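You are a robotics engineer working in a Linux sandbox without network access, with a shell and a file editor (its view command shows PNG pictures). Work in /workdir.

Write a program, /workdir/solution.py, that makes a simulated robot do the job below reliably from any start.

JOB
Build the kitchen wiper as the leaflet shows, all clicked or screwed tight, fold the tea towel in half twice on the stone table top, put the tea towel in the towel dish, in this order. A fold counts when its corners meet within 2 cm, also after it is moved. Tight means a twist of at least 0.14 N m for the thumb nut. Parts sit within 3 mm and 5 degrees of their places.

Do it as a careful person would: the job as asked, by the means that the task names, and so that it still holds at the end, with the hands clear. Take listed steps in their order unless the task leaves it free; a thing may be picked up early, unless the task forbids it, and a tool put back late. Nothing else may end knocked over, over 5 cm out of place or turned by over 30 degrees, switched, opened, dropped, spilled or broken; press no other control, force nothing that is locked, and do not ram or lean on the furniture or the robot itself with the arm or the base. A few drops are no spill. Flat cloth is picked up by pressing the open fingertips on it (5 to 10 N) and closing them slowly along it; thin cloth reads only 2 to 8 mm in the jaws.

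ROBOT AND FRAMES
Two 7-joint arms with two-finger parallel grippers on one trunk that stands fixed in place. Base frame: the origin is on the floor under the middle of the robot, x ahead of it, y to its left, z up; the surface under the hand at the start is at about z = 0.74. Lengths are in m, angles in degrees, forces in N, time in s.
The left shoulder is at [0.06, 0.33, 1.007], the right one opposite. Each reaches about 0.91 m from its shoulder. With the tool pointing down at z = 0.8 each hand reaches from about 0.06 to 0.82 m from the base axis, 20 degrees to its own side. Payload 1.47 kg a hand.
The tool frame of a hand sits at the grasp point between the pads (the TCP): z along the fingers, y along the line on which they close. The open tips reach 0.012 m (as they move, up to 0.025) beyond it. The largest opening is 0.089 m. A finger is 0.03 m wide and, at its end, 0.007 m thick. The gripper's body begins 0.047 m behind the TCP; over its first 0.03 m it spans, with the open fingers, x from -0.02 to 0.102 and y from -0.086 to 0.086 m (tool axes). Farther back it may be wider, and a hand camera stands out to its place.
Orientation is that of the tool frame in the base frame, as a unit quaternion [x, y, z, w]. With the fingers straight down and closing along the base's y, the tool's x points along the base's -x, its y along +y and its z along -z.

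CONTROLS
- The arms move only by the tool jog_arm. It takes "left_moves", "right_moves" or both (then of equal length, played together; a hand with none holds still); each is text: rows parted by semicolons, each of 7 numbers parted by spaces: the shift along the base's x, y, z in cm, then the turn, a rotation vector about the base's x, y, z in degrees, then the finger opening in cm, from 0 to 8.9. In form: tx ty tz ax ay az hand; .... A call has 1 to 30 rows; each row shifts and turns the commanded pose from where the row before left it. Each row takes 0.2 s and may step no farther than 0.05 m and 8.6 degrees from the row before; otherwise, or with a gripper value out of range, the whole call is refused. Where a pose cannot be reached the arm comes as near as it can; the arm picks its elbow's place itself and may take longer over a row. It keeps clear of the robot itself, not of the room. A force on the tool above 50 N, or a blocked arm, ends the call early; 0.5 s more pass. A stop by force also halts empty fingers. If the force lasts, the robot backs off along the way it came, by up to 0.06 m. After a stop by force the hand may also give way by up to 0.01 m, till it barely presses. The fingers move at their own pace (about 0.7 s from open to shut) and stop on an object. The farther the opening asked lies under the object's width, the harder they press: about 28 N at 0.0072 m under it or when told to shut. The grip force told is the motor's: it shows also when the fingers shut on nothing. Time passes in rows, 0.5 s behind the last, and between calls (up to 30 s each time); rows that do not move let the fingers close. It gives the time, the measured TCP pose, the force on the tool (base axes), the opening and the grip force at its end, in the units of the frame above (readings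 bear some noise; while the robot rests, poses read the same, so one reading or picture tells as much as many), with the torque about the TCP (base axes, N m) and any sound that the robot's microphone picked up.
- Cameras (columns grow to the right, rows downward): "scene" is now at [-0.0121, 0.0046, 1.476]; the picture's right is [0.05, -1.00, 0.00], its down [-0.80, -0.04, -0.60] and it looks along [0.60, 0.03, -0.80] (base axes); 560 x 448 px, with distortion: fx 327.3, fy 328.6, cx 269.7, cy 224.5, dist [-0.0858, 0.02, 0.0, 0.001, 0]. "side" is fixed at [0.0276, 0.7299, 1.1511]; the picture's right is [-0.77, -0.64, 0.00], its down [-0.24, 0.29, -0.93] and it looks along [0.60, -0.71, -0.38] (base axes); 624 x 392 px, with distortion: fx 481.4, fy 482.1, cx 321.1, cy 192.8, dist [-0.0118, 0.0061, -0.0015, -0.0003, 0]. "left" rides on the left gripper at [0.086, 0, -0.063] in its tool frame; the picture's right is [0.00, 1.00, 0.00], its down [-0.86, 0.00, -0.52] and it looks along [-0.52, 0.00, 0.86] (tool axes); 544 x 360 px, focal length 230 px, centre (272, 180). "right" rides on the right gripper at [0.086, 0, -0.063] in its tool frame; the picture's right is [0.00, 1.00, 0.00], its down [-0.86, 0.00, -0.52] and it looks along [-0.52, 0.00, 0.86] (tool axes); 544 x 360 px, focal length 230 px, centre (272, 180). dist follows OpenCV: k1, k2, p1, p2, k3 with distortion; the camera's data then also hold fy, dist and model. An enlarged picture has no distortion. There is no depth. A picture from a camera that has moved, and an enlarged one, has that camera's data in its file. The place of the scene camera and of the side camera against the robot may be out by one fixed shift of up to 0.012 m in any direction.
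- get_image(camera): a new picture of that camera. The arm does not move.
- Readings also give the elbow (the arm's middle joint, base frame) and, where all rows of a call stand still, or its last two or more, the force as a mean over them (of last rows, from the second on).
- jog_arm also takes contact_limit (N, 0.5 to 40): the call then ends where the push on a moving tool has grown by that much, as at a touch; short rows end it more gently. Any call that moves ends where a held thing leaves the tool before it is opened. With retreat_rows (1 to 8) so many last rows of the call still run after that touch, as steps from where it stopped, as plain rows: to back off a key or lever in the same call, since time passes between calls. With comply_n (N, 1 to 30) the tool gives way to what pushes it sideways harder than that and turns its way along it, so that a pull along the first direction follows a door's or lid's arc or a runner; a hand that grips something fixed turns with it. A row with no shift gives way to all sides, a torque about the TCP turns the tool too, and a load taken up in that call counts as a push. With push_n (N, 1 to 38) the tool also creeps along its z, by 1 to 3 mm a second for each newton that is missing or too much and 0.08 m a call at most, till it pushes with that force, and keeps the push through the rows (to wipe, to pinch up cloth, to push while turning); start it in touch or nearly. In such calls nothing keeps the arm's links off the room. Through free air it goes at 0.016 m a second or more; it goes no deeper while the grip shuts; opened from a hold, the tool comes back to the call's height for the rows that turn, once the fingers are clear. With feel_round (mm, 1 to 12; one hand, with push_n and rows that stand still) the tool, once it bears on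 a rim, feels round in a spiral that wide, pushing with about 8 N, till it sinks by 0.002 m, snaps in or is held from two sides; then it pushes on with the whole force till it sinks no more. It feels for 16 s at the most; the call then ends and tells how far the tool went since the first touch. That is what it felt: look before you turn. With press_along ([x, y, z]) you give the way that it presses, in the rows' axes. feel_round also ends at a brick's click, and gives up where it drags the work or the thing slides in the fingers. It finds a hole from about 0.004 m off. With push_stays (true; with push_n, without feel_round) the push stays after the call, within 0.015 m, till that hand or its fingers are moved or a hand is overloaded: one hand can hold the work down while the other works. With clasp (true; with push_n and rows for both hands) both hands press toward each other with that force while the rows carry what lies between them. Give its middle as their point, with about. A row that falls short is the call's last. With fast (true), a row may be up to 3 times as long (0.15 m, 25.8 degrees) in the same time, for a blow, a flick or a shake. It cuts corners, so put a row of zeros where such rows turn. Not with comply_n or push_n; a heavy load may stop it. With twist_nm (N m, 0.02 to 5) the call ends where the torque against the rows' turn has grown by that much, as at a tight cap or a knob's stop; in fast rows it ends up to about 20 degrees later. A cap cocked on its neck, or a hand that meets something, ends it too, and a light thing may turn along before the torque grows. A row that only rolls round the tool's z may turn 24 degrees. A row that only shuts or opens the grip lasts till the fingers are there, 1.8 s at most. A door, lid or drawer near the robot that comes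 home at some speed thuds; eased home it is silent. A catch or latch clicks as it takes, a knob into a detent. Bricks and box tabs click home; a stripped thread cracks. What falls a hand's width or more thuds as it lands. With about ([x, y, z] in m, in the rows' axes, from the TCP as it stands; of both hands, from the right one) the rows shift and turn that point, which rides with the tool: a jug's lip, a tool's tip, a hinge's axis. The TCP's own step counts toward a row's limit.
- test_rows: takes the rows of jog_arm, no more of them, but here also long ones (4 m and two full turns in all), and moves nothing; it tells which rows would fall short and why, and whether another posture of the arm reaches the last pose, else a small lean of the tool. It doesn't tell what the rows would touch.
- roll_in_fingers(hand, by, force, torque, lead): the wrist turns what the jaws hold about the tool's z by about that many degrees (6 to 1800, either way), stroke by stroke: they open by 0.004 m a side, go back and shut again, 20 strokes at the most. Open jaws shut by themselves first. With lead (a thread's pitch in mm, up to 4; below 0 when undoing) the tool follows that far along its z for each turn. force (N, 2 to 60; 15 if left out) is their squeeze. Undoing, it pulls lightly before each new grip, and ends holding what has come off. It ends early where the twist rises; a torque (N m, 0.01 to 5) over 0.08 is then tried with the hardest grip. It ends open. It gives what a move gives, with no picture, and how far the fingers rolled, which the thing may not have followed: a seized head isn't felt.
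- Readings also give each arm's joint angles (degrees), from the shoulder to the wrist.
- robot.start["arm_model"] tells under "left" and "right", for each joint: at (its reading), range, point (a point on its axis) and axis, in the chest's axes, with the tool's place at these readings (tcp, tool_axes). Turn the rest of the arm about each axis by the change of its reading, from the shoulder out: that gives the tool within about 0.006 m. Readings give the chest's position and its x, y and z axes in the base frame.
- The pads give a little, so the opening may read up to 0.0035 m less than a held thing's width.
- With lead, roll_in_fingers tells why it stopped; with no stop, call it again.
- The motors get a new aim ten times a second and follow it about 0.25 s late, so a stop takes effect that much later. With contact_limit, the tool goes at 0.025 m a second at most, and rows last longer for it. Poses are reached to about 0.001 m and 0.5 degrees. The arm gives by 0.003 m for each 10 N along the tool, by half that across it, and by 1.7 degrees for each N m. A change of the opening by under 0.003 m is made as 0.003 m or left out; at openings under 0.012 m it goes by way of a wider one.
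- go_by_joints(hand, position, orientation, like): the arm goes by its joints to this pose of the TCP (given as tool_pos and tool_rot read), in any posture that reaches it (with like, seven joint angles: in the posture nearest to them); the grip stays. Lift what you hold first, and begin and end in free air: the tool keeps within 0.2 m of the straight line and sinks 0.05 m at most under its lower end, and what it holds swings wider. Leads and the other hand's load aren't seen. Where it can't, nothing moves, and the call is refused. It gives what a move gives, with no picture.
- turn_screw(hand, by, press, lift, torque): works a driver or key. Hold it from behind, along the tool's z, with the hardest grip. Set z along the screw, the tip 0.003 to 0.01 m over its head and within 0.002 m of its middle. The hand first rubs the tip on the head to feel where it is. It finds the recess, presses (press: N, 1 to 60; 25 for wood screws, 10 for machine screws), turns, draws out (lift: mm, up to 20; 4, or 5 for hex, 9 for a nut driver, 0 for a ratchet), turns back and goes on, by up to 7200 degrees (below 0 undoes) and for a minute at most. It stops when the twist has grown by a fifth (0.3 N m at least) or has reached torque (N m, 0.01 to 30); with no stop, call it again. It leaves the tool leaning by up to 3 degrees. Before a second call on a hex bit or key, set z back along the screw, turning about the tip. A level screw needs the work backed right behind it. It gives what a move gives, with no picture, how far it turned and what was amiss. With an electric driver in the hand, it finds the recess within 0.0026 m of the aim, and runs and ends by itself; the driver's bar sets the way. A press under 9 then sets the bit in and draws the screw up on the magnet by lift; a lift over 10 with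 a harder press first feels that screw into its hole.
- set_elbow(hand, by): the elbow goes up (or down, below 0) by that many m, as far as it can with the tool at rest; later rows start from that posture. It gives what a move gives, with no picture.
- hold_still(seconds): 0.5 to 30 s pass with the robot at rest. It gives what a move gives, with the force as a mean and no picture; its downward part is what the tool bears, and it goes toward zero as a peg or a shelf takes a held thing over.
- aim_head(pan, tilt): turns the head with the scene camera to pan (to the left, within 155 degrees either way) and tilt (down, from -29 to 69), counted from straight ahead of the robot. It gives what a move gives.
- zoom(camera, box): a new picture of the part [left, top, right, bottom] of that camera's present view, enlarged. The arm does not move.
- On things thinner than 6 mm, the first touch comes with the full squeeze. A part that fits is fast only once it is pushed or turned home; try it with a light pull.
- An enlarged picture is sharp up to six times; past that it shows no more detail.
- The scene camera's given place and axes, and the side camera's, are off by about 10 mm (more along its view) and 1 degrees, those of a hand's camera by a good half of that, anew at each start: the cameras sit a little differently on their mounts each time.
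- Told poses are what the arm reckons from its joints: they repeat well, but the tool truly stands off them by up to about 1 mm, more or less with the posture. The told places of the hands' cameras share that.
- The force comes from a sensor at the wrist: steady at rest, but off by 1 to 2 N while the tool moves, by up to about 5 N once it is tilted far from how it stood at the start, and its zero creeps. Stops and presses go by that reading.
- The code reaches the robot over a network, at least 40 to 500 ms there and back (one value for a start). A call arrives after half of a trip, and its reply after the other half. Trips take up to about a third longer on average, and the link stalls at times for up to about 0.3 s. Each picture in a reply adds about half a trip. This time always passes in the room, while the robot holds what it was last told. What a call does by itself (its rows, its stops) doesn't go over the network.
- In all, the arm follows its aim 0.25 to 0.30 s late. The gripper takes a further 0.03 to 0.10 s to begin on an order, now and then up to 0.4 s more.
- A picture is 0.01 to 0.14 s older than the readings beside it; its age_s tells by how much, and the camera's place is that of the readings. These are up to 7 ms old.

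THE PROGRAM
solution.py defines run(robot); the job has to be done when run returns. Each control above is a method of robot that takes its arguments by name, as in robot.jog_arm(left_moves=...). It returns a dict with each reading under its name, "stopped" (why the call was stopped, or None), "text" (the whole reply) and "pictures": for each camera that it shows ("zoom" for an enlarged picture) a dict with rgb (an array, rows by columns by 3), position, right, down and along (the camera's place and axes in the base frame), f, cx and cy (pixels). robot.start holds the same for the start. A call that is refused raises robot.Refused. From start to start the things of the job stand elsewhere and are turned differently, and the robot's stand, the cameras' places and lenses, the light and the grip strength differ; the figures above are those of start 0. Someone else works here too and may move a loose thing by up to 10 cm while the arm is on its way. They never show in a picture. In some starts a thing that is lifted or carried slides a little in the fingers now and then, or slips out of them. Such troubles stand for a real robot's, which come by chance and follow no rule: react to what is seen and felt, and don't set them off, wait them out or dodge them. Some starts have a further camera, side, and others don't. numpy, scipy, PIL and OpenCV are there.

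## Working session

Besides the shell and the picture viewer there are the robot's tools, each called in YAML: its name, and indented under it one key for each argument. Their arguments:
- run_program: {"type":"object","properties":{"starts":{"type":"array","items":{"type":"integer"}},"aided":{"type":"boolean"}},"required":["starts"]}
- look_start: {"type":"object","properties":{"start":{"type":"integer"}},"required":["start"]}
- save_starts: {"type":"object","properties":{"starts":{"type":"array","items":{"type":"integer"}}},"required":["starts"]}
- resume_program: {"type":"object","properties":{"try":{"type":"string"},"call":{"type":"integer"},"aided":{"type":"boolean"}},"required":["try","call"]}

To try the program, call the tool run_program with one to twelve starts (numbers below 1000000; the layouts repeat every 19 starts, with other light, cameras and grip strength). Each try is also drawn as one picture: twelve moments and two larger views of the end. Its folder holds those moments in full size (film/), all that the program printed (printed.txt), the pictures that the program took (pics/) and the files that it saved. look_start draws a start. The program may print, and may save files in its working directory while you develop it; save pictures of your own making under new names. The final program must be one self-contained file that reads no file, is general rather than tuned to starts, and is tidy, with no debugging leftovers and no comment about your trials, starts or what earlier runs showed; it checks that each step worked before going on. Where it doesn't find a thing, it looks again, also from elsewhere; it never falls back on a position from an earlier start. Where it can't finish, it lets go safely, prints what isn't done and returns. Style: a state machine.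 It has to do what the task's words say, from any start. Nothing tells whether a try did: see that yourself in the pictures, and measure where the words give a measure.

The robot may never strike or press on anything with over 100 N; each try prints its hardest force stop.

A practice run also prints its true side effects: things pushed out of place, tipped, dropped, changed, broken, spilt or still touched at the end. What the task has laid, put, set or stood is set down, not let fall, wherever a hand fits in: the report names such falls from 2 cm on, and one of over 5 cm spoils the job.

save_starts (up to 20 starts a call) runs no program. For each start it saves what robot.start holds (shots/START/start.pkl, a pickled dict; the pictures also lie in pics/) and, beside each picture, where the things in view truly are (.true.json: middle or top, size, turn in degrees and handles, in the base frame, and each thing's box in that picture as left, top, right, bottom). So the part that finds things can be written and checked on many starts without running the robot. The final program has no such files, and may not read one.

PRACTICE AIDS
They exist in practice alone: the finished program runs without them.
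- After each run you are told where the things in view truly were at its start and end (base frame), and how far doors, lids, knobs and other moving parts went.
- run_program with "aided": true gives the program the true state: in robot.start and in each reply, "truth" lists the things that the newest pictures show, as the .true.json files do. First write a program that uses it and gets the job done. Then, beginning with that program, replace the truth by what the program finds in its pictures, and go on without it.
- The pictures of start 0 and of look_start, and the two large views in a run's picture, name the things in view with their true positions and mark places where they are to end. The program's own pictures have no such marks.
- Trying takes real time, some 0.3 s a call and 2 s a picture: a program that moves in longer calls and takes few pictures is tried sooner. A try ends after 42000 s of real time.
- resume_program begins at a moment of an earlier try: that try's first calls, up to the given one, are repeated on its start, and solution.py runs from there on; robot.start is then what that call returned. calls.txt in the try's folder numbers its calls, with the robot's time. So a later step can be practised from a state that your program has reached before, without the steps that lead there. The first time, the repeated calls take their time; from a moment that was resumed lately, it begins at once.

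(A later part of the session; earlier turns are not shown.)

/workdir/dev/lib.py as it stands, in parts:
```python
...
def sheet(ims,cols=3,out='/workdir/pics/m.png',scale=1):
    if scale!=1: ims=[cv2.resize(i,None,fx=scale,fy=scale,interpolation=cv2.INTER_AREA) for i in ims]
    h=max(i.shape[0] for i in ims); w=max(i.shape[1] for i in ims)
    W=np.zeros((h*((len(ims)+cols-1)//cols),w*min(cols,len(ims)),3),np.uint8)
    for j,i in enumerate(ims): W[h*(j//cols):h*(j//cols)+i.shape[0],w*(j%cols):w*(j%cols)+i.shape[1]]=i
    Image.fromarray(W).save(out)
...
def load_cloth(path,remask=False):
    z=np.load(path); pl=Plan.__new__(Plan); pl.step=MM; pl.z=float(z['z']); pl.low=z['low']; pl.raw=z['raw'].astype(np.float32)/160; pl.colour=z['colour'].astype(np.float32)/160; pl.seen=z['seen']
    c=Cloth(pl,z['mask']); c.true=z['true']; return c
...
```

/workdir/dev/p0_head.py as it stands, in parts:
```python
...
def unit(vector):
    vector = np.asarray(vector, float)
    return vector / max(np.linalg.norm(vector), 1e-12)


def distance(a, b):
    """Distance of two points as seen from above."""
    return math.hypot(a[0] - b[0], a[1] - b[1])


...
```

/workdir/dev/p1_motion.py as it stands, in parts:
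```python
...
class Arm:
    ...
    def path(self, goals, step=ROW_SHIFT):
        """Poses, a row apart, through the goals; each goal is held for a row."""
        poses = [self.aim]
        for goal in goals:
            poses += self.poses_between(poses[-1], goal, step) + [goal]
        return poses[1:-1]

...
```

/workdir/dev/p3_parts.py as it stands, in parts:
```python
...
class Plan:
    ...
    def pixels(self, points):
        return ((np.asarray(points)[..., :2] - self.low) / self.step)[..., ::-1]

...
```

```bash
cd /workdir/dev; cat p9_job.py; cat xdev.py xj.py xo.py mk.sh sumry.sh
```

```text
# ---------------------------------------------------------------- the state machine

State = enum.Enum("State", """SURVEY PLAN SHIFT_PART LAY_PART_DOWN MOVE_WORK TAKE_PART FIT_PART PRESS_PART SCREW_PART
                           CHECK_PART NEXT_STEP SET_WIPER_ASIDE FIND_DISH LOOK_AT_TOWEL SPREAD_TOWEL SMOOTH_TOWEL
                           TOW_TOWEL FOLD_LENGTHWISE FOLD_CROSSWISE STOW_TOWEL LIFT_TOWEL_OUT
                           RECOVER INSPECT RIGHT_FALLEN_PART FIND_ON_WORK DONE GIVE_UP""")
MAX_SETBACKS, MAX_PLANS, MAX_TOWEL_LOOKS = 8, 30, 110


class Job:
    """Each state is the method of its name; it returns the next state or raises a Setback."""

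    def __init__(self, robot):
        self.body, self.bench = Body(robot), Bench()
        self.hands = Hands(self.body, self.bench)
        self.surveyor, self.builder = Surveyor(self.hands), Builder(self.hands)
        self.folder = Folder(self.hands)
        self.state = State.SURVEY
        self.surveyed = self.wiper_is_aside = False
        self.part = None
        self.doubtful = []
        self.setbacks = self.plans = self.towel_looks = 0

    def run(self):
        while self.state not in (State.DONE, State.GIVE_UP):
            try:
                self.state = getattr(self, self.state.name.lower())()
            except Setback as setback:
                print(f"Setback in {self.state.name}: {setback}.")
                self.setbacks += 1
                self.state = State.RECOVER if self.setbacks <= MAX_SETBACKS else State.GIVE_UP
        if self.state is State.GIVE_UP:
            self.give_up()
        else:
            print("The wiper is built, and the folded tea towel lies in its dish.")

    def survey(self):
        self.surveyor.first_look()
        self.surveyed = True
        return State.PLAN

    def plan(self):
        """Choose what to do next for the current step of the leaflet."""
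        builder = self.builder
        if builder.step == len(SEATS):
            return State.SET_WIPER_ASIDE
        self.plans += 1
        if self.plans > MAX_PLANS:
            return State.GIVE_UP
        if builder.site is None:
            builder.choose_site()
        part, state = self.next_move()
        self.part = builder.first_to_move(part)
        if not self.part.lies_flat:
            return State.RIGHT_FALLEN_PART
        return state if self.part is part else State.SHIFT_PART

    def next_move(self):
        """The thing that has to be moved next, and the state that moves it."""
        builder = self.builder
        fallen = [thing for thing in self.bench.things if not thing.lies_flat]
        if fallen:
            return max(fallen, key=lambda thing: thing.middle[2]), State.RIGHT_FALLEN_PART
        on_site, wanted = builder.work_is_on_site(), builder.next_part()
        for part in builder.in_the_way(builder.site):
            if not (part is wanted and (on_site or part.kind is HANDLE)):
                return part, State.SHIFT_PART
        return (wanted, State.TAKE_PART) if on_site else (self.bench.work, State.MOVE_WORK)

    def shift_part(self):
        self.hands.pick(self.part, self.builder.fetching_grasp)
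        return State.LAY_PART_DOWN

    def lay_part_down(self):
        self.hands.put_down(self.builder.free_spot(self.hands.load))
        if self.part is self.bench.work:
            self.builder.site = None
        return State.PLAN

    def move_work(self):
        self.builder.move_work()
        return State.PLAN

    def take_part(self):
        self.hands.pick(self.part, self.builder.best_grasp)
        return State.FIT_PART if self.hands.load.fits else State.LAY_PART_DOWN

    def fit_part(self):
        builder, arm = self.builder, self.builder.arm
        for _ in range(3):
            if builder.insert(builder.bring()):
                break
            arm.back_off(0.02)
        else:
            raise Setback(f"the {self.part.kind.name} does not go on")
        self.bench.parts.remove(self.part)
        if self.part.kind is NUT:
            return State.SCREW_PART
        self.hands.let_go()
        arm.back_off(0.03)
        if self.part.kind in SNAP_KINDS:
            return State.NEXT_STEP if builder.snapped else State.PRESS_PART
        return State.CHECK_PART

    def press_part(self):
        if not self.builder.press_home():
            raise Setback(f"the {self.builder.seat.kind.name} did not snap in")
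        return State.NEXT_STEP

    def screw_part(self):
        builder = self.builder
        builder.screw_down()
        builder.arm.back_off(0.025)
        excess = builder.feel_top()
        builder.arm.back_off(0.03)
        if abs(excess) > 2 * MM:
            raise Setback("the thumb nut is stuck above its place")
        return State.NEXT_STEP

    def check_part(self):
        if not self.builder.sits_on_work():
            raise Lost(f"the {self.builder.seat.kind.name} is not in its place")
        return State.NEXT_STEP

    def next_step(self):
        self.setbacks = self.plans = 0
        self.builder.advance()
        return State.PLAN

    def set_wiper_aside(self):
        self.builder.set_aside()
        self.wiper_is_aside = True
        return State.FIND_DISH

    def find_dish(self):
        self.folder.find_dish()
        return State.LOOK_AT_TOWEL

    def look_at_towel(self):
        """Choose what to do next from how the towel lies."""
        folder = self.folder
        folder.look()
        self.towel_looks += 1
        self.setbacks = 0
        excess = folder.excess() if folder.folds else np.inf
        if folder.folds == 2 and folder.share_in_dish == 1 and excess < 0.0095:
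            return State.DONE
        if self.towel_looks > MAX_TOWEL_LOOKS:
            return State.GIVE_UP
        if folder.folds == 2 and folder.share_in_dish < 0.3 and excess < 0.0075 and folder.scoops < MAX_SCOOPS:
            return State.STOW_TOWEL
        if folder.folds == 2 or folder.share_in_dish >= 0.3:
            return State.LIFT_TOWEL_OUT
        if folder.folds == 1 and excess < 0.005:
            return State.FOLD_CROSSWISE
        folder.folds = 0
        return State.SMOOTH_TOWEL if folder.can_be_smoothed() else State.SPREAD_TOWEL

    def lift_towel_out(self):
        self.folder.lift_out()
        return State.FIND_DISH

    def spread_towel(self):
        self.folder.open_up()
        return State.LOOK_AT_TOWEL

    def smooth_towel(self):
        folder = self.folder
        if (folder.overhangs and folder.tow(folder.crease_places(0.024)[0])) or folder.smooth():
            return State.LOOK_AT_TOWEL
        return State.FOLD_LENGTHWISE if folder.lies_flat() else State.TOW_TOWEL

    def fold_lengthwise(self):
        return State.LOOK_AT_TOWEL if self.folder.fold_lengthwise() else State.TOW_TOWEL

    def tow_towel(self):
        folder = self.folder
        return State.LOOK_AT_TOWEL if folder.tow(folder.crease_places(0.024)[0]) else State.SPREAD_TOWEL

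    def fold_crosswise(self):
        self.folder.fold_crosswise()
        return State.FIND_DISH

    def stow_towel(self):
        self.folder.stow()
        return State.FIND_DISH

    def recover(self):
        """Empty the hands safely and look at everything again, from elsewhere if that has not helped before."""
        self.empty_hands()
        self.hands.viewpoint = max(0, self.setbacks - self.surveyed) % 4
        if not self.surveyed:
            return State.SURVEY
        if self.wiper_is_aside:
            return State.FIND_DISH
        self.doubtful = self.surveyor.look_again(self.builder.step)
        self.builder.site = None
        return State.INSPECT

    def inspect(self):
        """Look closely at each thing that may have fallen."""
        for part in self.doubtful:
            self.surveyor.inspect(part, self.builder.step)
        unaccounted_for = self.builder.part_is_unaccounted_for()
        return State.FIND_ON_WORK if unaccounted_for and all(thing.lies_flat for thing in self.bench.things) else State.PLAN

    def right_fallen_part(self):
        """Lay a thing flat that has fallen over, or onto others that it may hide."""
        self.shift_part()
        self.lay_part_down()
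        return State.RECOVER

    def empty_hands(self):
        hands = self.hands
        try:
            if self.wiper_is_aside:
                self.folder.fingers.put_down()
            elif hands.load and grips(hands.load.arm, hands.load.part.kind):
                hands.load.tipping = 0.0
                hands.put_down(hands.load.part.frame)
        finally:
            hands.load = None
            for arm in self.body.arms:
                hands.get_clear(arm)

    def give_up(self):
        """Let go safely, and tell what is not done."""
        try:
            self.empty_hands()
        except Setback as setback:
            print(f"Setback while letting go: {setback}.")
        undone = [f"fitting the {seat.kind.name}" for seat in SEATS[self.builder.step:]]
        undone += ["the first fold", "the second fold"][self.folder.folds:]
        print("Not done:", ", ".join([*undone, "putting the tea towel in its dish."]))

    def find_on_work(self):
        """A part that is no longer on the table may already sit on the work."""
        builder, kind = self.builder, self.builder.seat.kind
        builder.go_to_seat()
        if not builder.sits_on_work():
            raise Lost(f"a {kind.name} is missing")
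        self.body.sounds.clear()
        return State.SCREW_PART if kind is NUT else State.PRESS_PART if kind in SNAP_KINDS else State.NEXT_STEP


def run(robot):
    Job(robot).run()


# ---- dev wrapper
import pickle, sys, io, base64, types, re, time
np.set_printoptions(precision=4,suppress=True,linewidth=200)
def truth(b,name): return [t for t in b.readings.get('truth',[]) if t['name']==name]
def extra(r):
    t=' | '.join(l for l in r['text'].split('\n') if not any(l.startswith(k) for k in('left_','right_','chest','head pan','time_s','truth')) and 'joints allow' not in l)
    return t.replace('the force on the tool changed by as much as was asked; the commanded pose now lies on the row\'s line, as far along as the tool got','TOUCH')
COUNT=[0]
LOG=open('log.txt','w')
def log(*a):
    print(*a,file=LOG); LOG.flush()
_call=Body.call
def _logged(self,control,**k):
    r=_call(self,control,**k)
    self.count=COUNT[0]=getattr(self,'count',0)+1
    if control in('zoom','get_image'):
        log(self.count,control,k.get('camera'),k.get('box')); return r
    sides=[s for s in('left','right') if s+'_moves' in k or k.get('hand')==s]
    o={a:b for a,b in k.items() if not a.endswith('_moves') and a not in('hand','like','orientation','position')}
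    for s in sides:
        a=getattr(self,s); y,l=yaw_and_lean(a.pose)
        log(self.count,'t%.1f'%r['time_s'],control[:4],s[0],k.get(s+'_moves','').count(';')+1,o or '',a.pose.pos,'y%.1f l%.1f'%(y,np.linalg.norm(l)),'F',a.force.round(1),'Tz',a.reading('torque')[2],'g',a.width,a.reading('finger_force'),'J%.0f/%.0f'%tuple(a.reading('joint angles')[0:3:2]),extra(r))
    return r
Body.call=_logged
_fit=fit_shape
def draw(view,items,name):
    if not DRAW: return
    im=np.clip(view.colour*140,0,255).astype(np.uint8); im=cv2.resize(im,None,fx=1.5,fy=1.5,interpolation=cv2.INTER_CUBIC)
    for shape,frame,*bl in items:
        for p in view.outline(shape,frame,*bl)[3]:
            cv2.circle(im,tuple(np.round(((p+0.5)*1.5-0.5)*8).astype(int).tolist()),6,(0,255,0),-1,cv2.LINE_AA,3)
    cv2.imwrite(name,im[...,::-1])
def _kinds(): return {'dish':DISH,**{'k%d'%i:k for i,k in enumerate(KINDS)},**{'w%d'%i:k for i,k in enumerate(WORK_KINDS) if i},**{'s%d'%i:k for i,k in enumerate(SEATS)}}
def _module():
    m=types.ModuleType(__name__); m.__dict__.update(globals()); sys.modules[__name__]=m
def save(obj,body,tag=''):
    _module(); ids={id(v):k for k,v in _kinds().items()}; ids[id(body.robot)]='robot'
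    class P(pickle.Pickler):
        def persistent_id(s,o): return ids.get(id(o))
    body.readings.pop('pictures',None)
    with open('ck%04d.pkl'%body.count,'wb') as f: P(f).dump(obj)
    log('CHECKPOINT',body.count,tag)
def load(path,robot):
    _module(); table={**_kinds(),'robot':robot}
    class U(pickle.Unpickler):
        def persistent_load(s,k): return table[k]
    return U(io.BytesIO(base64.b64decode(path))).load()
def report(b,bench):
    for p in bench.things:
        t=[t for t in truth(b,p.kind.name) if distance(t['centre'],p.middle)<0.04]
        log('  ',p.kind.name,p.frame.pos,round(p.frame.yaw,1),round(p.merit,2),[(x['centre'],x['yaw'],x['tilt']) for x in t])
import traceback
SHOT=[0]; T0=[]
def corners(b):
    t=truth(b,'tea towel')
    return (np.array(t[0]['own_corners']),t[0]) if t else (None,None)
def shot(b,tag):
    if not SHOTS: return
    SHOT[0]+=1; cam='side' if 'side' in b.robot.start['pictures'] and SHOTS=='side' else 'scene'
    v=View(b.call('get_image',camera=cam)['pictures'][cam]); c,t=corners(b)
    if c is not None: log('CORNERS',tag,((c-[0,0,0.74])*1000).round().astype(int).tolist(),'tip',(tip_of(b.right.pose)*1000-[0,0,740]).round(),b.right.width)
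    p=np.mean([a.pose.pos for a in b.arms if a.holds_something] or [b.right.pose.pos],axis=0)
    if c is not None: p=(p+c.mean(axis=0))/2
    u=v.project(p); w=min(0.25*v.focal/v.camera.local(p)[2],v.size[1]/1.6-1); h=w*.8
    u=np.clip(u,[w,h],v.size-[w,h]); pic=b.call('zoom',camera=cam,box=[round(u[0]-w),round(u[1]-h),round(u[0]+w),round(u[1]+h)])['pictures']['zoom']
    cv2.imwrite('s%02d_%s.png'%(SHOT[0],tag),cv2.resize(np.asarray(pic['rgb'])[...,2::-1],(480,384),interpolation=cv2.INTER_AREA))
def gaps(b,tag,haul):
    if 'truth' not in b.robot.start: return
    b.call('get_image',camera='scene'); c,t=corners(b); tip=tip_of(b.right.pose); d=truth(b,'towel dish')
    if c is None: return
    D=max(np.linalg.norm(p-q) for p in c for q in c)
    log('LAY',tag,'max %.0f'%(D*1000),'ahead',((c-tip)@heading(haul.course)*1000).round(),'side',((c-tip)@heading(haul.course+90)*1000).round(),'z',((c[:,2]-0.74)*1000).round(),b.right.width,d and d[0].get('top',d[0].get('centre'))[:2])
def seen(b,cl):
    try: _seen(b,cl)
    except Exception: log(traceback.format_exc())
def _seen(b,cl):
    SHOT[0]+=1; pl=cl.plan; im=np.clip(pl.raw*200,0,255).astype(np.uint8); im[~pl.seen]=0
    for q in pl.pixels(cl.outline[::2]).round().astype(int): im[q[1],q[0]]=(255,255,0)
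    P=lambda p:tuple(pl.pixels(p).round().astype(int).tolist())
    for k in cl.corners:
        cv2.line(im,P(k.pos),P(k.pos+0.02*k.onward),(255,0,0),1); cv2.line(im,P(k.pos),P(k.pos+0.02*k.backward),(0,0,255),1)
    c,t=corners(b); txt='%.2f '%cl.lies_open
    if t:
        for i,q in enumerate(c): cv2.circle(im,P(q),2,[(255,0,0),(0,255,255),(0,0,255),(255,0,255)][i],-1)
        D=lambda i,j:round(1000*np.linalg.norm(c[i]-c[j])); d=[D(0,1),D(2,3),D(1,2),D(0,3),D(0,2),D(1,3)]
        log('RESULT seen',cl.middle[:2].round(3),'open %.2f/%.2f'%(cl.lies_open,t['lies_open']),'merits',[(round(float(k.merit),2),round(1000*distance(k.pos,cl.outline[cl.nearest(k.pos)]),1)) for k in cl.corners],'edges',len(cl.edges),'true',d,'top',round(t['top_z']*1000-740)); txt+=str(d)
    else: log('RESULT seen',cl.middle[:2].round(3),'open %.2f/0'%cl.lies_open,'merits',[round(float(k.merit),2) for k in cl.corners])
    np.savez_compressed('s%02d_plan.npz'%SHOT[0],raw=np.clip(pl.raw*160,0,255).astype(np.uint8),colour=np.clip(pl.colour*160,0,255).astype(np.uint8),seen=pl.seen,mask=cl.mask,low=pl.low,z=pl.z,true=c if t else 0)
    for k in cl.bends: cv2.circle(im,P(k.pos),4,(255,128,0),1)
    m=np.array(P(cl.middle)); h=240; im=np.pad(im,((h,h),(h,h),(0,0)))[m[1]+20:m[1]+2*h-20,m[0]:m[0]+2*h]
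    im=np.ascontiguousarray(im[::-1,::-1]); cv2.putText(im,txt,(4,434),0,0.5,(255,0,0),1); cv2.imwrite('s%02d_seen.png'%SHOT[0],im[...,::-1])
def _wrap(name):
    f=getattr(Job,name)
    def g(self):
        if name in CKS and hasattr(self.body,'count'):
            keep=self.folder.fingers.cloth; self.folder.fingers.cloth=None; save(self,self.body,name); self.folder.fingers.cloth=keep
        if name=='find_dish': T0.append(self.body.readings['time_s'])
        log('STATE',name,self.builder.step,self.part.kind.name if self.part and name in('shift_part','take_part') else '')
        if name in('spread_towel','smooth_towel') and self.body.readings['time_s']>T0[0]+TMAX: print('TMAX'); return State.GIVE_UP
        if name==STOP[0]:
            STOP[1]-=1
            if STOP[1]<0: return State.DONE
        try: r=f(self)
        except Setback as e:
            log('SETBACK',e)
            if STOP[2]: shot(self.body,'setback'); print(e); return State.DONE
            raise
        if name in('survey','recover'): report(self.body,self.bench)
        return r
    setattr(Job,name,g)
CKS=('plan','recover','look_at_towel','set_wiper_aside','find_dish')
for _s in State:
    if hasattr(Job,_s.name.lower()) and _s.name!='GIVE_UP': _wrap(_s.name.lower())
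def run(robot):
    job=load(CK,robot) if CK else Job(robot)
    if CK:
        job.state=State[job.state.name]
        if not hasattr(job.bench,'left_end') or job.bench.left_end is None: job.bench.left_end=0.62
        if not isinstance(job.bench.dish,Part): job.bench.dish=Part(DISH,Frame.level(at_height(job.bench.dish.mean(axis=0),TABLE_Z)))
        if not hasattr(job,'folder'): job.folder=Folder(job.hands)
        for a,b in ((job,Job.__new__(Job)),(job.folder,Folder(job.hands))):
            for k,v in b.__dict__.items(): a.__dict__.setdefault(k,v)
        job.__dict__.setdefault('towel_looks',0); job.__dict__.setdefault('wiper_is_aside',(FIRST or job.state.name) in ('FIND_DISH','LOOK_AT_TOWEL'))
        if FIRST: job.state=State[FIRST]
    variant(robot); job.run()
def views(b,tag):
    """pictures of the held towel from the other hand"""
    L=b.left; tip=tip_of(b.right.pose); y=yaw_and_lean(b.right.pose)[0]
    SHOT[0]+=1; pic=b.call('get_image',camera='right')['pictures']['right']
    cv2.imwrite('s%02d_%s.png'%(SHOT[0],tag),cv2.resize(np.asarray(pic['rgb'])[...,2::-1],(544,360),interpolation=cv2.INTER_AREA))
SHOTS=False; DRAW=False; STOP=['find_dish',0,False]; FIRST=None; TMAX=1300
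INJ={}; RNG=[None]
def variant(robot):
    r=RNG[0]=np.random.default_rng(int(abs(robot.start['left_tool_pos'][0]*1e4+robot.start['right_tool_pos'][1]*1e6)))
    INJ[int(r.choice([0,1]))]='offset'; INJ[int(r.choice([2,3,4,5]))]=r.choice(['offset','topple'])
    if r.random()<0.5: INJ[6]='offset'
    INJ[7]=r.choice(['offset','topple']); 
    if r.random()<0.4: INJ[8]='screw'
    if r.random()<0.5: INJ[9]='offset'
    else: INJ[11]=r.choice(['offset','topple'])
    log('INJECT PLAN',INJ)
_ins=Builder.insert
def _insert(self,frame):
    if INJ.get(self.step)=='offset':
        del INJ[self.step]; r=RNG[0]; a=self.arm; k=self.seat.kind; y,l=yaw_and_lean(a.aim)
        d=heading(r.uniform(0,360))*r.uniform(0,0.012); t=0 if k.is_round else r.uniform(-15,15)
        log('INJECT offset',k.name,d,t)
        a.move(tool_frame(a.aim.pos+d-0.003*UP,y+t,l)); o=a.opening; a.stay(opening=k.grip_width*MM+0.013); a.move(a.aim.raised(0.05)); a.stay(opening=o)
        self.hands.move_load([a.aim])
    return _ins(self,frame)
Builder.insert=_insert
_bring=Builder.bring
def _b(self):
    if INJ.get(self.step)=='topple':
        del INJ[self.step]; g=self.hands.load; g.tipping=68; log('INJECT topple',g.part.kind.name)
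        self.hands.put_down(self.free_spot(g)); raise Lost('injected topple')
    return _bring(self)
Builder.bring=_b
_stroke=Builder.stroke; NS=[0]
def _s(self,*a):
    r=_stroke(self,*a)
    if INJ.get(self.step)=='screw': del INJ[self.step]; log('INJECT screw'); raise Lost('injected screw')
    return r
Builder.stroke=_s
_insp=Surveyor.inspect
def _i(self,part,step):
    _insp(self,part,step); b=self.hands.body
    log('  INSPECTED',part.kind.name,part.lies_flat,(part.middle*1000).round(1),'tilt',round(math.degrees(math.acos(min(1,part.frame.axes[2,2])))),'true',[(np.round(np.array(x['centre'])*1000).tolist(),x['tilt']) for x in truth(b,'wiper head' if part is self.bench.work else part.kind.name) if distance(x['centre'],part.middle)<(0.03 if part.kind.is_round else 0.15)])
Surveyor.inspect=_i
#!/bin/bash
# mk.sh files... ; CK=path embeds a checkpoint
cd /workdir/dev; cat p[0-9]*.py "$@" > ../solution.py
if [ $# -gt 0 ]; then if [ -n "$CK" ]; then echo "CK='$(base64 -w0 /workdir/runs/$CK)'" >> ../solution.py; else echo "CK=None" >> ../solution.py; fi; fi
python3 -m py_compile ../solution.py
#!/bin/bash
# sumry.sh run : one block per start
for d in $(ls -d /workdir/runs/$1_start* | sort -t t -k3 -n); do echo "== $(basename $d): $(grep -o ' t[0-9.]*' $d/log.txt | tail -1) $(tail -1 $d/printed.txt | cut -c1-${2:-90})"
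awk '/^STATE/{s=$2;n=$3; if(s~/spread|smooth|fold|even|stow/)printf "%s ",substr(s,1,6)} /^SETBACK/{printf "\n   !%s(%s) %s\n",s,n,substr($0,9,70)} /^LAY landed/{printf "[%s] ",$4} /^RESULT seen/{match($0,/open [0-9.]*/);printf "%s ",substr($0,RSTART+6,3)} END{print ""}' $d/log.txt | grep -v '^$'; done
```

```bash
cd /workdir/dev; grep -n "viewpoint" p*.py; sed -n '/def tour/,/^    def [a-z_]*(self/p' p5_hands.py; cat lib.py | head -80; cat t_ear.py; cat t_dec.py
```

```text
p5_hands.py:111:        self.viewpoint = 0
p5_hands.py:131:        turn = 25 * self.viewpoint * np.sign(180 - arm.roll(lookout))
p5_hands.py:132:        return arm.within_reach(tool_frame(lookout.pos + 0.03 * heading(120 * self.viewpoint), yaw + turn, lean))
p5_hands.py:135:        """Pictures of the table from each of these poses, or from beside them if the viewpoint is varied."""
p5_hands.py:141:            self.go(arm, self.varied(arm, lookout) if self.viewpoint else lookout, WIDE_OPEN)
p9_job.py:193:        self.hands.viewpoint = max(0, self.setbacks - self.surveyed) % 4
    def tour(self, arm, lookouts):
        """Pictures of the table from each of these poses, or from beside them if the viewpoint is varied."""
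        if arm.is_contorted:
            self.park(self.body.other(arm))
            self.park(arm)
        views = []
        for lookout in lookouts:
            self.go(arm, self.varied(arm, lookout) if self.viewpoint else lookout, WIDE_OPEN)
            views += self.eyes[arm].look_round()
        return views

    def go(self, arm, goal, opening=None, alone=True):
import glob,os,pickle,json,sys
_d=os.path.dirname(os.path.abspath(__file__))
for _f in sorted(glob.glob(_d+'/p[0-9]*.py')):
    exec(compile(open(_f).read(),_f,'exec'))
np.set_printoptions(precision=4,suppress=True,linewidth=170)
from PIL import Image
def overlay(view,items,scale=2):
    im=cv2.resize(np.clip(view.colour*140,0,255).astype(np.uint8),None,fx=scale,fy=scale,interpolation=cv2.INTER_CUBIC)
    for shape,frame,*bl in items:
        for p in view.outline(shape,frame,*bl)[3]:
            cv2.circle(im,tuple(np.round(((p+0.5)*scale-0.5)*8).astype(int).tolist()),6,(0,255,0),-1,cv2.LINE_AA,3)
    return im
def sheet(ims,cols=3,out='/workdir/pics/m.png',scale=1):
    if scale!=1: ims=[cv2.resize(i,None,fx=scale,fy=scale,interpolation=cv2.INTER_AREA) for i in ims]
    h=max(i.shape[0] for i in ims); w=max(i.shape[1] for i in ims)
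    W=np.zeros((h*((len(ims)+cols-1)//cols),w*min(cols,len(ims)),3),np.uint8)
    for j,i in enumerate(ims): W[h*(j//cols):h*(j//cols)+i.shape[0],w*(j%cols):w*(j%cols)+i.shape[1]]=i
    Image.fromarray(W).save(out)
def load_pic(path):
    p=json.load(open(path[:-4]+'.json')); p['rgb']=np.array(Image.open(path).convert('RGB')); return p
def true_things(s):
    th={}
    for f in sorted(glob.glob(f'/workdir/shots/{s%19}/pics/*.true.json')):
        for t in json.load(open(f))['things']: th[(t['name'],tuple(t.get('centre',t.get('top'))))]=t
    return list(th.values())
def true_frame(t):
    f=Frame.level(at_height(t['centre'],0.74),t['yaw'])
    o={'rubber strip':4,'wiper handle':-93.75}.get(t['name'],0)
    return Frame(f.world([0,o*MM,0]),f.axes)
log=print
def load_ck(path):
    table={'dish':DISH,**{'k%d'%i:k for i,k in enumerate(KINDS)},**{'w%d'%i:k for i,k in enumerate(WORK_KINDS) if i},**{'s%d'%i:k for i,k in enumerate(SEATS)},'robot':None}
    class U(pickle.Unpickler):
        def persistent_load(s,k): return table[k]
        def find_class(s,m,n): return globals()[n] if n in globals() and not m.startswith(('numpy','scipy','builtins','copyreg')) else super().find_class(m,n)
    return U(open('/workdir/runs/'+path,'rb')).load()
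def draw(*a): pass
COUNT=[0]
def shot(*a): pass
def seen(*a): pass
def gaps(*a): pass
def load_cloth(path,remask=False):
    z=np.load(path); pl=Plan.__new__(Plan); pl.step=MM; pl.z=float(z['z']); pl.low=z['low']; pl.raw=z['raw'].astype(np.float32)/160; pl.colour=z['colour'].astype(np.float32)/160; pl.seen=z['seen']
    c=Cloth(pl,z['mask']); c.true=z['true']; return c
Arm.is_stuck=False; Folder.scoops=0
def zooms(run):
    d='/workdir/runs/'+run
    P=sorted(glob.glob(d+'/pics/*zoom.png'),key=lambda p:int(os.path.basename(p).split('_')[0]))
    Z=[(int(l.split()[0]),l.split()[2]) for l in open(d+'/log.txt') if re.match(r'\d+ zoom',l)]
    return [(n,s,p) for (n,s),p in zip(Z,P)]
def recovery(run,k=0):
    """job at k-th recover, the tour views of it, truth lines"""
    L=open('/workdir/runs/'+run+'/log.txt').read().split('\n')
    i=[i for i,l in enumerate(L) if l.startswith('CHECKPOINT') and l.endswith('recover')][k]; n=int(L[i].split()[1])
    j=next(j for j in range(i+2,len(L)) if L[j].startswith('STATE')); m=max(int(l.split()[0]) for l in L[i:j] if re.match(r'\d+ ',l))
    job=load_ck(run+'/ck%04d.pkl'%n)
    V=[View(load_pic(p),job.hands.eyes[getattr(job.body,s)].error,0.0888) for c,s,p in zooms(run) if n<c<=m]
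    return job,V,[l for l in L[i:j] if l.startswith('   ')]
from lib import *
import multiprocessing as mp
def one(d):
    L=open(d+'/log.txt').read().split('\n'); I=[i for i,l in enumerate(L) if l.startswith('RESULT seen')]; P=sorted(glob.glob(d+'/s*_plan.npz'),key=lambda p:int(os.path.basename(p)[1:].split('_')[0]))
    if len(P)!=len(I): return ''
    o=[]
    for k,(i,p) in enumerate(zip(I,P)):
        if float(re.search(r'open ([\d.]+)',L[i]).group(1))<0.93: o.append('.'); continue
        c=load_cloth(p)
        if np.ndim(c.true)==0: o.append('?'); continue
        box=c.box(0.0); e=[(min(distance(b,t) for t in c.true),distance(b,c.outline[c.nearest(b)]),b) for b in box]; w=max(e,key=lambda x:x[0]); t=min(c.true,key=lambda t:distance(t,w[2]))
        seg='\n'.join(L[i:(I+[len(L)])[k+1]]); a='F' if 'fold_len' in seg and '  lay' in seg else 'L' if '  lay' in seg else 'm' if 'tautened' in seg else 't'
        ear=w[0]>0.011 and w[0]-w[1]>0.003
        o.append(('%d%s%d'%(w[0]*1000,'fn'[int(w[2][0]<c.middle[0])],round((t[2]-.74)*1000)) if ear else '')+a)
    return os.path.basename(d)+' '+' '.join(o) if any(x[0].isdigit() for x in o) else ''
D=sorted(d for d in glob.glob('/workdir/runs/0[67]*_start*') if os.path.exists(d+'/log.txt') and glob.glob(d+'/s*_plan.npz'))
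with mp.Pool(6) as p: R=p.map(one,D)
print(len(D)); print('\n'.join(re.sub(r'(\. )+','. ',r) for r in R if r))
# offline: decisions on saved plans:  t_dec.py run_startS[:n,n] ...
exec(open('/workdir/dev/t_sp.py').read().split("CK={")[0])
def one(a):
    run,n=a; cks=sorted(glob.glob(f'/workdir/runs/{run}/ck*.pkl')); job=load_ck(cks[-1].split('runs/')[1]); F=dry(job); G=F.fingers
    c=G.cloth=load_cloth(f'/workdir/runs/{run}/s{n:02d}_plan.npz'); pl=c.plan
    if F.can_be_smoothed() and not os.environ.get('ALL'): return None
    im=np.clip(pl.raw*200,0,255).astype(np.uint8); im[~pl.seen]=0; P=lambda p:tuple(pl.pixels(p).round().astype(int).tolist()); txt=['']
    def take(h):
        for p in h.pinches: cv2.circle(im,P(p.tip),8,(255,0,255),2)
        txt[0]='take%d'%len(h.pinches); raise Done
    def slide(*s,**k):
        try: return ClothHands.slide(G,*s,**k)
        except Done:
            for a,b,*t in s: cv2.arrowedLine(im,P(a),P(b),(0,0,255),2)
            txt[0]='tow' if t else 'tug'; raise
    G.take,G.slide=take,slide; t=time.time()
    try: F.open_up()
    except Done: pass
    except Setback as e: txt[0]='SETBACK'
    for k in c.corners: cv2.circle(im,P(k.pos),5,(255,128,0),2)
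    if c.edges:
        e=max(c.edges,key=lambda e:e.merit); cv2.line(im,P(e.ends[0].pos),P(e.ends[1].pos),(255,0,0),2); txt[0]+=' %.2f%s'%(e.merit,'LS'[int(e.is_short)])
    m=np.array(P(c.middle)); h=240; im=np.pad(im,((h,h),(h,h),(0,0)))[m[1]+20:m[1]+2*h-20,m[0]:m[0]+2*h]
    im=np.ascontiguousarray(im[::-1,::-1]); cv2.putText(im,'%s:%d %s %.0fs'%(run.replace('start',''),n,txt[0],time.time()-t),(4,24),0,0.8,(255,0,0),2); return im
if __name__=='__main__':
    log=lambda *a:None; jobs=[]
    for a in sys.argv[1:]:
        run,*ns=a.split(':'); jobs+=[(run,int(n)) for n in (ns[0].split(',') if ns else [f[-11:-9] for f in sorted(glob.glob(f'/workdir/runs/{run}/s*_plan.npz'))])]
    import multiprocessing as mp
    with mp.Pool(2) as p: ims=[i for i in p.map(one,jobs) if i is not None]
    sheet(ims,7,scale=0.55)
```

```bash
cd /workdir/dev; ./sumry.sh 070 | cut -c1-900
```

```text
== 070_start76:  t Not done: the first fold, the second fold, putting the tea towel in its dish.
.35 spread .36 spread .96 smooth .99 smooth fold_l .50 fold_c [10] .24 stow_t [9] .24 .39 spread 
   !spread_towel(12) the left hand lost the towel
.25 spread .25 spread .48 spread .46 spread .46 spread .47 spread .68 spread .63 spread .70 spread .99 spread .98 spread .99 smooth .98 spread .99 spread .96 smooth .99 spread .00 spread .00 spread 
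== 070_start77:  t Not done: the first fold, the second fold, putting the tea towel in its dish.
.40 spread .46 spread .64 spread .64 spread .87 smooth .99 smooth .99 smooth .99 smooth fold_l .50 fold_c [12] .26 stow_t [12] .27 .42 spread .42 spread .56 spread .63 spread .63 spread .62 spread .62 spread .63 spread .96 spread .98 smooth .98 spread .98 smooth .98 spread .98 smooth .97 spread .99 spread .99 smooth .99 spread .99 spread .99 smooth .99 spread .99 smooth .99 smooth spread .98 smooth 
== 070_start79:  t Not done: the first fold, the second fold, putting the tea towel in its dish.
   !take_part(0) no hand can get at the rubber strip
   !fit_part(2) the black button does not sit well in the fingers
   !fit_part(9) the grip pad does not go on
   !fit_part(10) the grip pad does not sit well in the fingers
.36 spread .41 spread .96 smooth .96 spread .98 smooth .99 smooth fold_l .50 fold_c [7] .26 stow_t [10] .26 .38 spread .42 spread .43 spread .54 spread .55 spread .54 spread .54 spread .55 spread .54 spread .55 spread .57 spread .58 spread .58 spread .57 spread .57 spread .47 spread .48 spread .52 spread 
== 070_start80:  t Not done: the first fold, the second fold, putting the tea towel in its dish.
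   !shift_part(0) the fingers missed the rubber strip
.38 spread .70 spread .92 spread .93 smooth .93 spread .91 spread .95 spread .98 spread .96 smooth .99 smooth .99 smooth fold_l .50 fold_c [8] .26 stow_t [8] .26 .41 spread .46 spread .62 spread .64 spread .65 spread .64 spread .96 spread .96 smooth .98 spread .91 smooth .98 smooth .99 spread .96 spread .94 smooth 
== 070_start82:  t The wiper is built, and the folded tea towel lies in its dish.
.40 spread .46 spread .98 spread .00 smooth .00 smooth fold_l .50 fold_c [7] .25 .34 spread .51 spread .53 spread .60 spread .59 spread .59 spread .97 smooth .98 smooth .98 smooth fold_l .50 fold_c [10] .26 stow_t [10] .26 
== 070_start85:  t Not done: the first fold, the second fold, putting the tea towel in its dish.
   !take_part(9) the fingers missed the grip pad
.40 spread .46 spread .53 spread .95 smooth .93 smooth .93 spread .94 spread .95 spread .00 smooth fold_l .50 fold_c [13] .26 stow_t 
   !stow_towel(12) the fingers did not catch the four layers of the towel evenly
.26 stow_t [37] .27 .42 spread .43 spread .44 spread .44 spread .42 spread .43 spread .68 spread 
   !spread_towel(12) the left hand lost the towel
.98 smooth .98 smooth .00 smooth fold_l .49 fold_c [18] .26 .31 spread .52 spread 
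== 070_start87:  t994.6 Not done: fitting the thumb nut, fitting the grip pad, fitting the grip pad, fitting the h
   !screw_part(8) the thumb nut is not between the fingers
   !take_part(8) the thumb nut is no longer where it was
   !find_on_work(8) a thumb nut is missing
   !find_on_work(8) a thumb nut is missing
   !find_on_work(8) a thumb nut is missing
   !find_on_work(8) a thumb nut is missing
   !find_on_work(8) a thumb nut is missing
== 070_start88:  t Not done: the first fold, the second fold, putting the tea towel in its dish.
   !survey(0) the views of the hand camera do not agree
   !survey(0) the views of the hand camera do not agree
   !survey(0) the views of the hand camera do not agree
   !survey(0) the views of the hand camera do not agree
.35 spread .38 spread .98 smooth fold_l .49 fold_c [9] .25 stow_t [10] .25 .38 spread .38 spread .38 spread .44 spread .45 spread .46 spread .47 spread .47 spread .89 smooth .90 smooth .91 smooth .97 smooth fold_l .49 fold_c [23] .24 .42 spread .49 spread .60 spread .61 spread .68 spread .77 spread .73 spread 
== 070_start89:  t385.6 Not done: fitting the rubber strip, fitting the clamp bar, fitting the black button, fitti
   !fit_part(0) the rubber strip slipped out of the fingers
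   !take_part(0) the fingers met something on their way to the rubber strip
   !take_part(0) the fingers met something on their way to the rubber strip
   !take_part(0) the fingers met something on their way to the rubber strip
   !take_part(0) the fingers met something on their way to the rubber strip
   !take_part(0) the fingers met something on their way to the rubber strip
   !take_part(0) the fingers met something on their way to the rubber strip
== 070_start90:  t The wiper is built, and the folded tea towel lies in its dish.
.40 spread .45 spread .77 spread .80 smooth .80 spread .85 smooth .78 spread .76 spread .84 smooth .86 spread .98 smooth .98 smooth .98 smooth .98 smooth .97 smooth .98 smooth fold_l .49 fold_c [9] .25 stow_t [14] .25 
== 070_start93:  t Not done: the first fold, the second fold, putting the tea towel in its dish.
   !lay_part_down(8) the thumb nut slipped out of the fingers
.36 spread .40 spread .50 spread .94 smooth .98 smooth .98 smooth fold_l .49 fold_c [31] .24 stow_t [7] .24 .40 spread .42 spread .50 spread .54 spread .54 spread .53 spread .56 spread .56 spread .62 spread .68 spread .71 spread .68 spread .72 smooth .72 spread .72 spread .72 spread .72 spread .98 spread .98 smooth .99 spread .99 smooth .99 spread .92 spread .00 spread .00 spread 
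== 070_start94:  t The wiper is built, and the folded tea towel lies in its dish.
.40 spread .59 spread .73 spread .82 spread .81 smooth .97 smooth .94 smooth .97 smooth .98 smooth fold_l 
   !look_at_towel(12) go_by_joints was refused: it found no way there; nothing moved
.49 fold_c [10] .24 stow_t [10] .25 .36 spread .48 spread .47 spread .46 spread .46 spread .51 spread .54 spread .54 spread .48 spread .51 spread .97 smooth .97 smooth .98 smooth .98 smooth fold_l .50 fold_c [10] .24 stow_t [12] .24 
```

```bash
cd /workdir/dev; nproc; ls /workdir/runs/070_start79/*seen.png | wc -l; time python3 t_dec.py 070_start79:12,13,14,15,16,17,18,19,20,21 070_start93:11,12,13,14,15,16,17,18,19,20,21,22,23,24,25,26 070_start77:14,15
```

```text
2
27
real	0m11.202s
user	0m17.866s
sys	0m0.386s
```

View /workdir/pics/m.png

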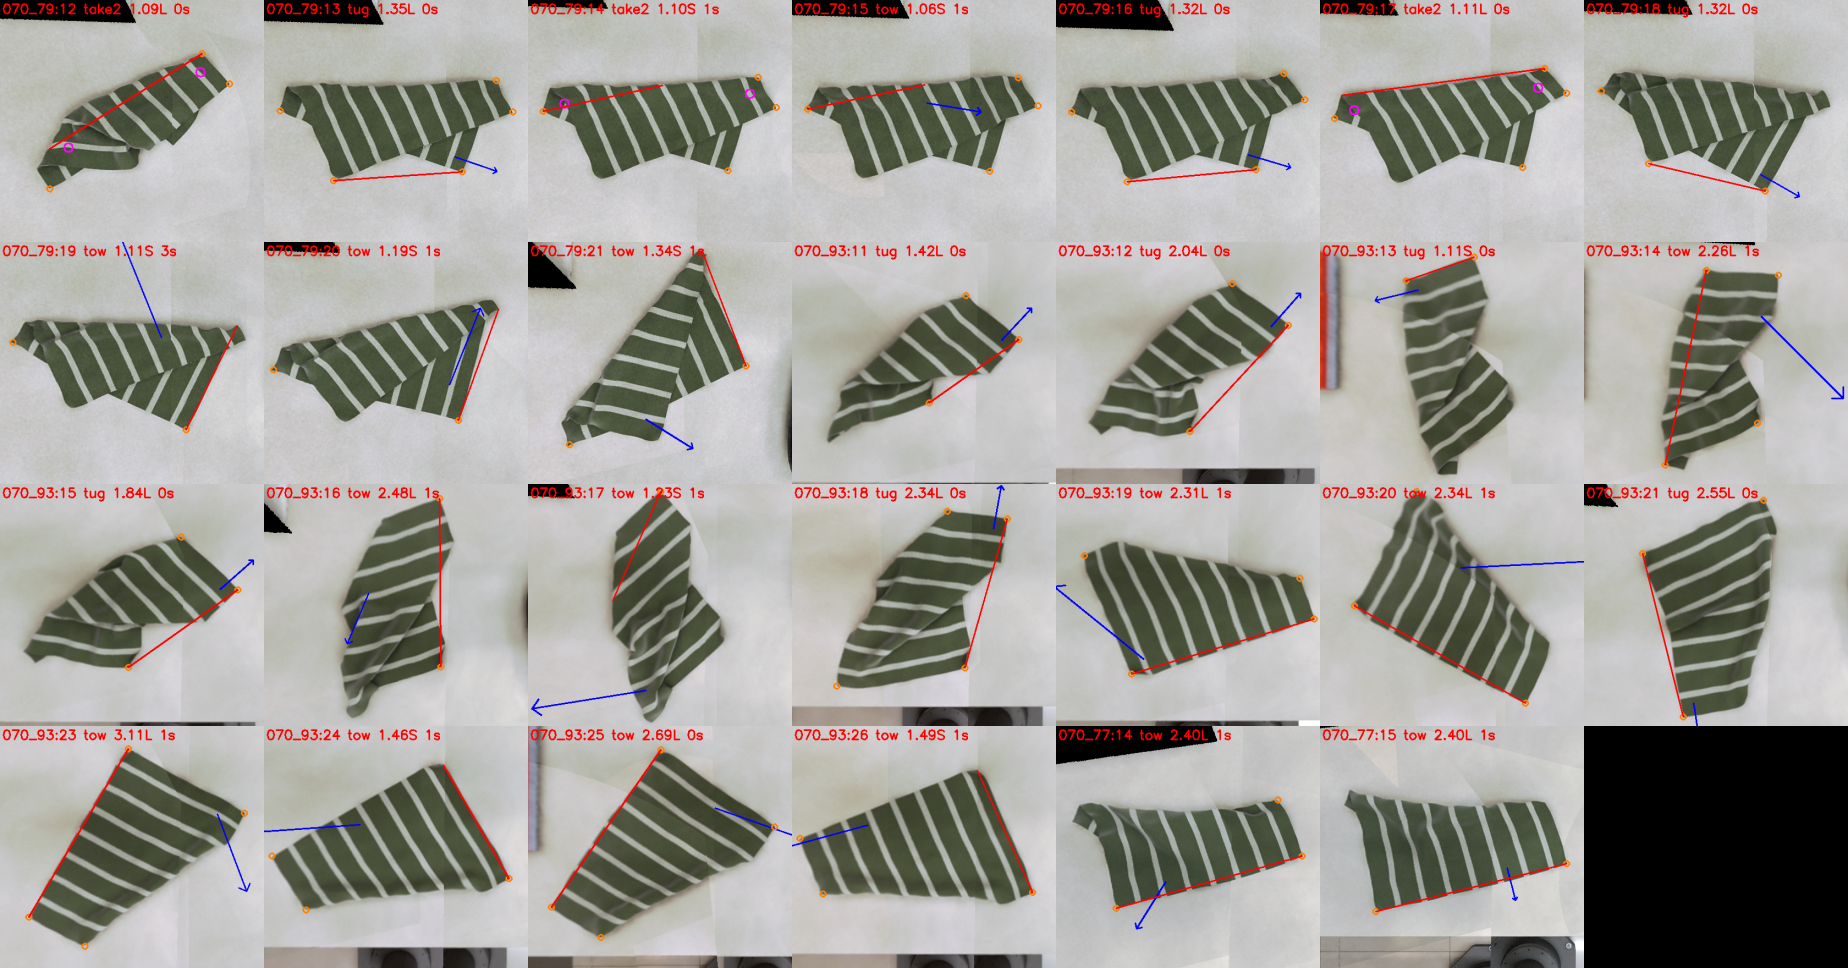

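```bash
cd /workdir/dev; cat > /tmp/ears.py <<'E'
from lib import *
ims=[]
for run,ns in (('070_start76',(16,17,18,19,20,22,23,24)),('070_start77',(21,23,25,27,29,31,33,35)),('070_start93',(27,28,29,30,31,33,34)),('070_start80',(21,23,25,26)),('068_start56',(10,12,14,16,18))):
    for n in ns:
        p=f'/workdir/runs/{run}/s{n:02d}_plan.npz'
        if not os.path.exists(p): continue
        c=load_cloth(p); pl=c.plan
        if c.lies_open<0.9: continue
        box=c.box(0.0); w=max(box,key=lambda b:min(distance(b,t) for t in c.true)); t=min(c.true,key=lambda t:distance(t,w))
        im=np.clip(pl.raw*260,0,255).astype(np.uint8); q=pl.pixels(w+0.02*unit(c.middle-w)).round().astype(int); h=45
        im=np.pad(im,((h,h),(h,h),(0,0)))[q[1]:q[1]+2*h,q[0]:q[0]+2*h]; im=cv2.resize(im,None,fx=2.5,fy=2.5,interpolation=cv2.INTER_CUBIC)
        u=((pl.pixels(t)-q+h+0.5)*2.5).astype(int); cv2.circle(im,tuple(u.tolist()),3,(255,0,0),-1)
        im=np.ascontiguousarray(im[::-1,::-1]); k=[i for i,x in enumerate(c.true) if x is t or np.allclose(x,t)][0]
        cv2.putText(im,'%s:%d c%d z%d'%(run[-2:],n,k,(t[2]-.74)*1000),(2,14),0,0.5,(255,0,0),1); ims.append(im)
sheet(ims,8)
E
PYTHONPATH=. python3 /tmp/ears.py
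```

```text
Traceback (most recent call last):
  File "/tmp/ears.py", line 1, in <module>
    from lib import *
  File "/workdir/dev/lib.py", line 4, in <module>
    exec(compile(open(_f).read(),_f,'exec'))
    ~~~~^^^^^^^^^^^^^^^^^^^^^^^^^^^^^^^^^^^^
  File "/workdir/dev/p0_head.py", line 10, in <module>
    import cv2
ModuleNotFoundError: No module named 'cv2'
```

View /workdir/pics/m.png

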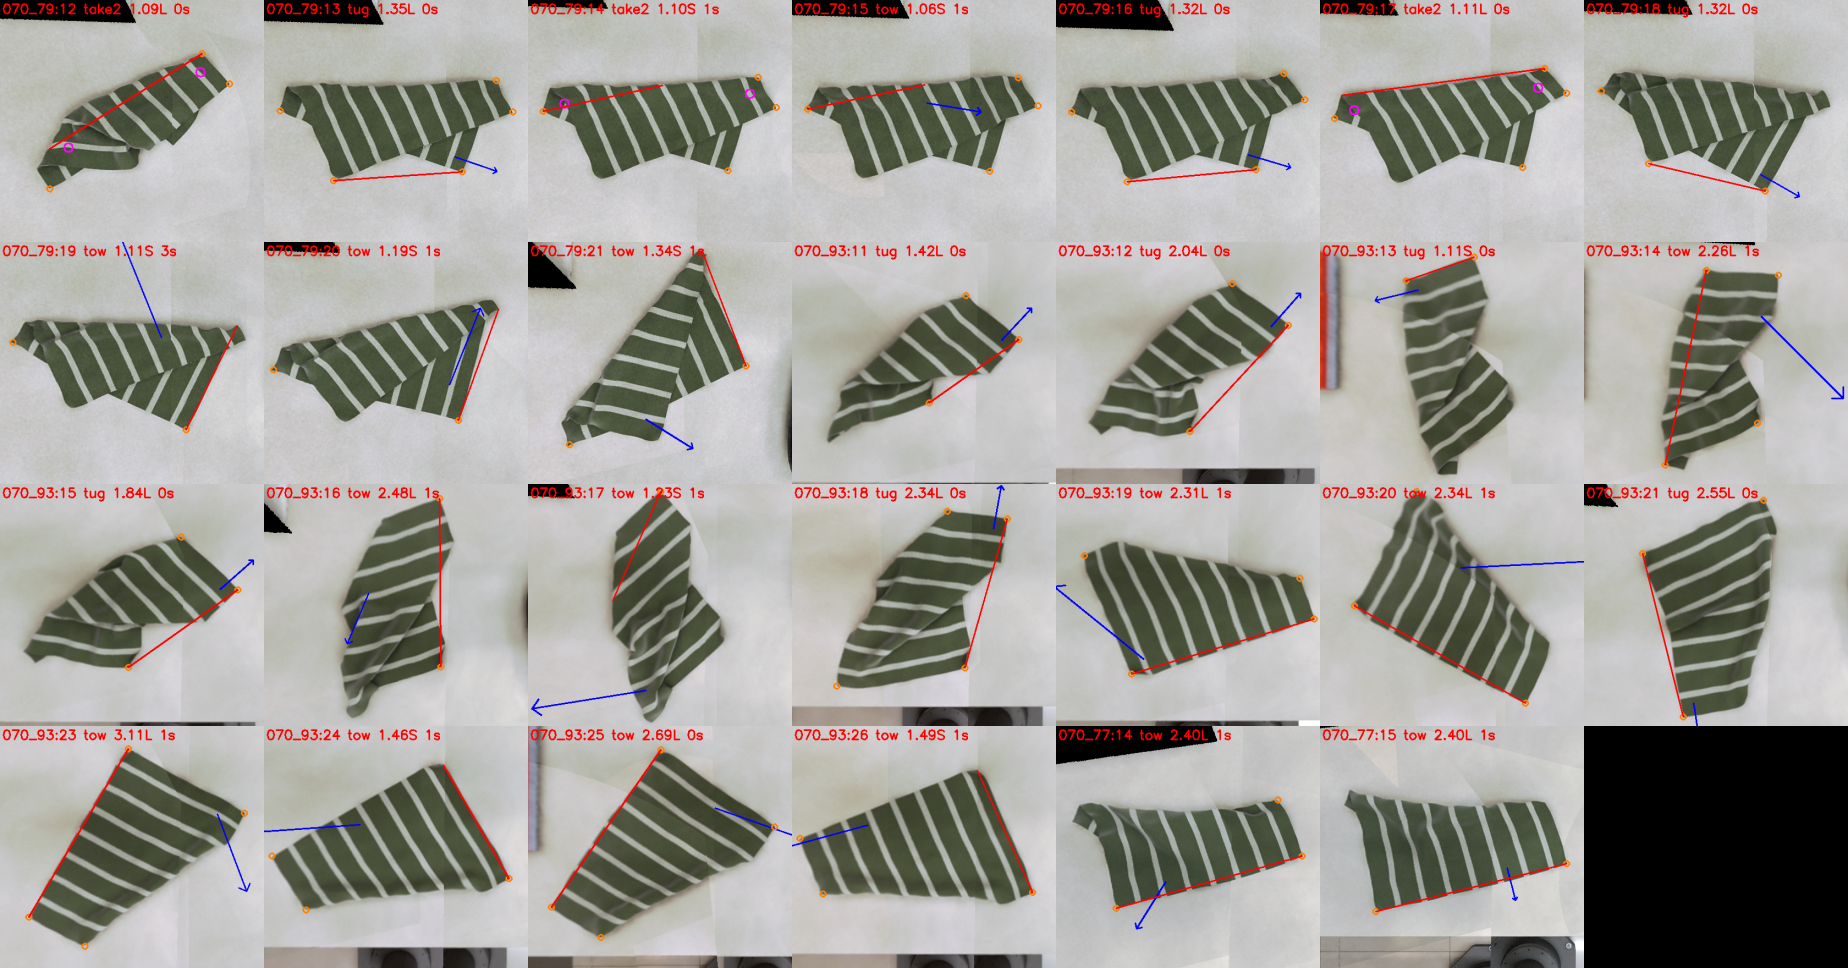

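```bash
cd /workdir/dev; cp /tmp/ears.py t_ear2.py; python3 t_ear2.py
```

```text
(no output)
```

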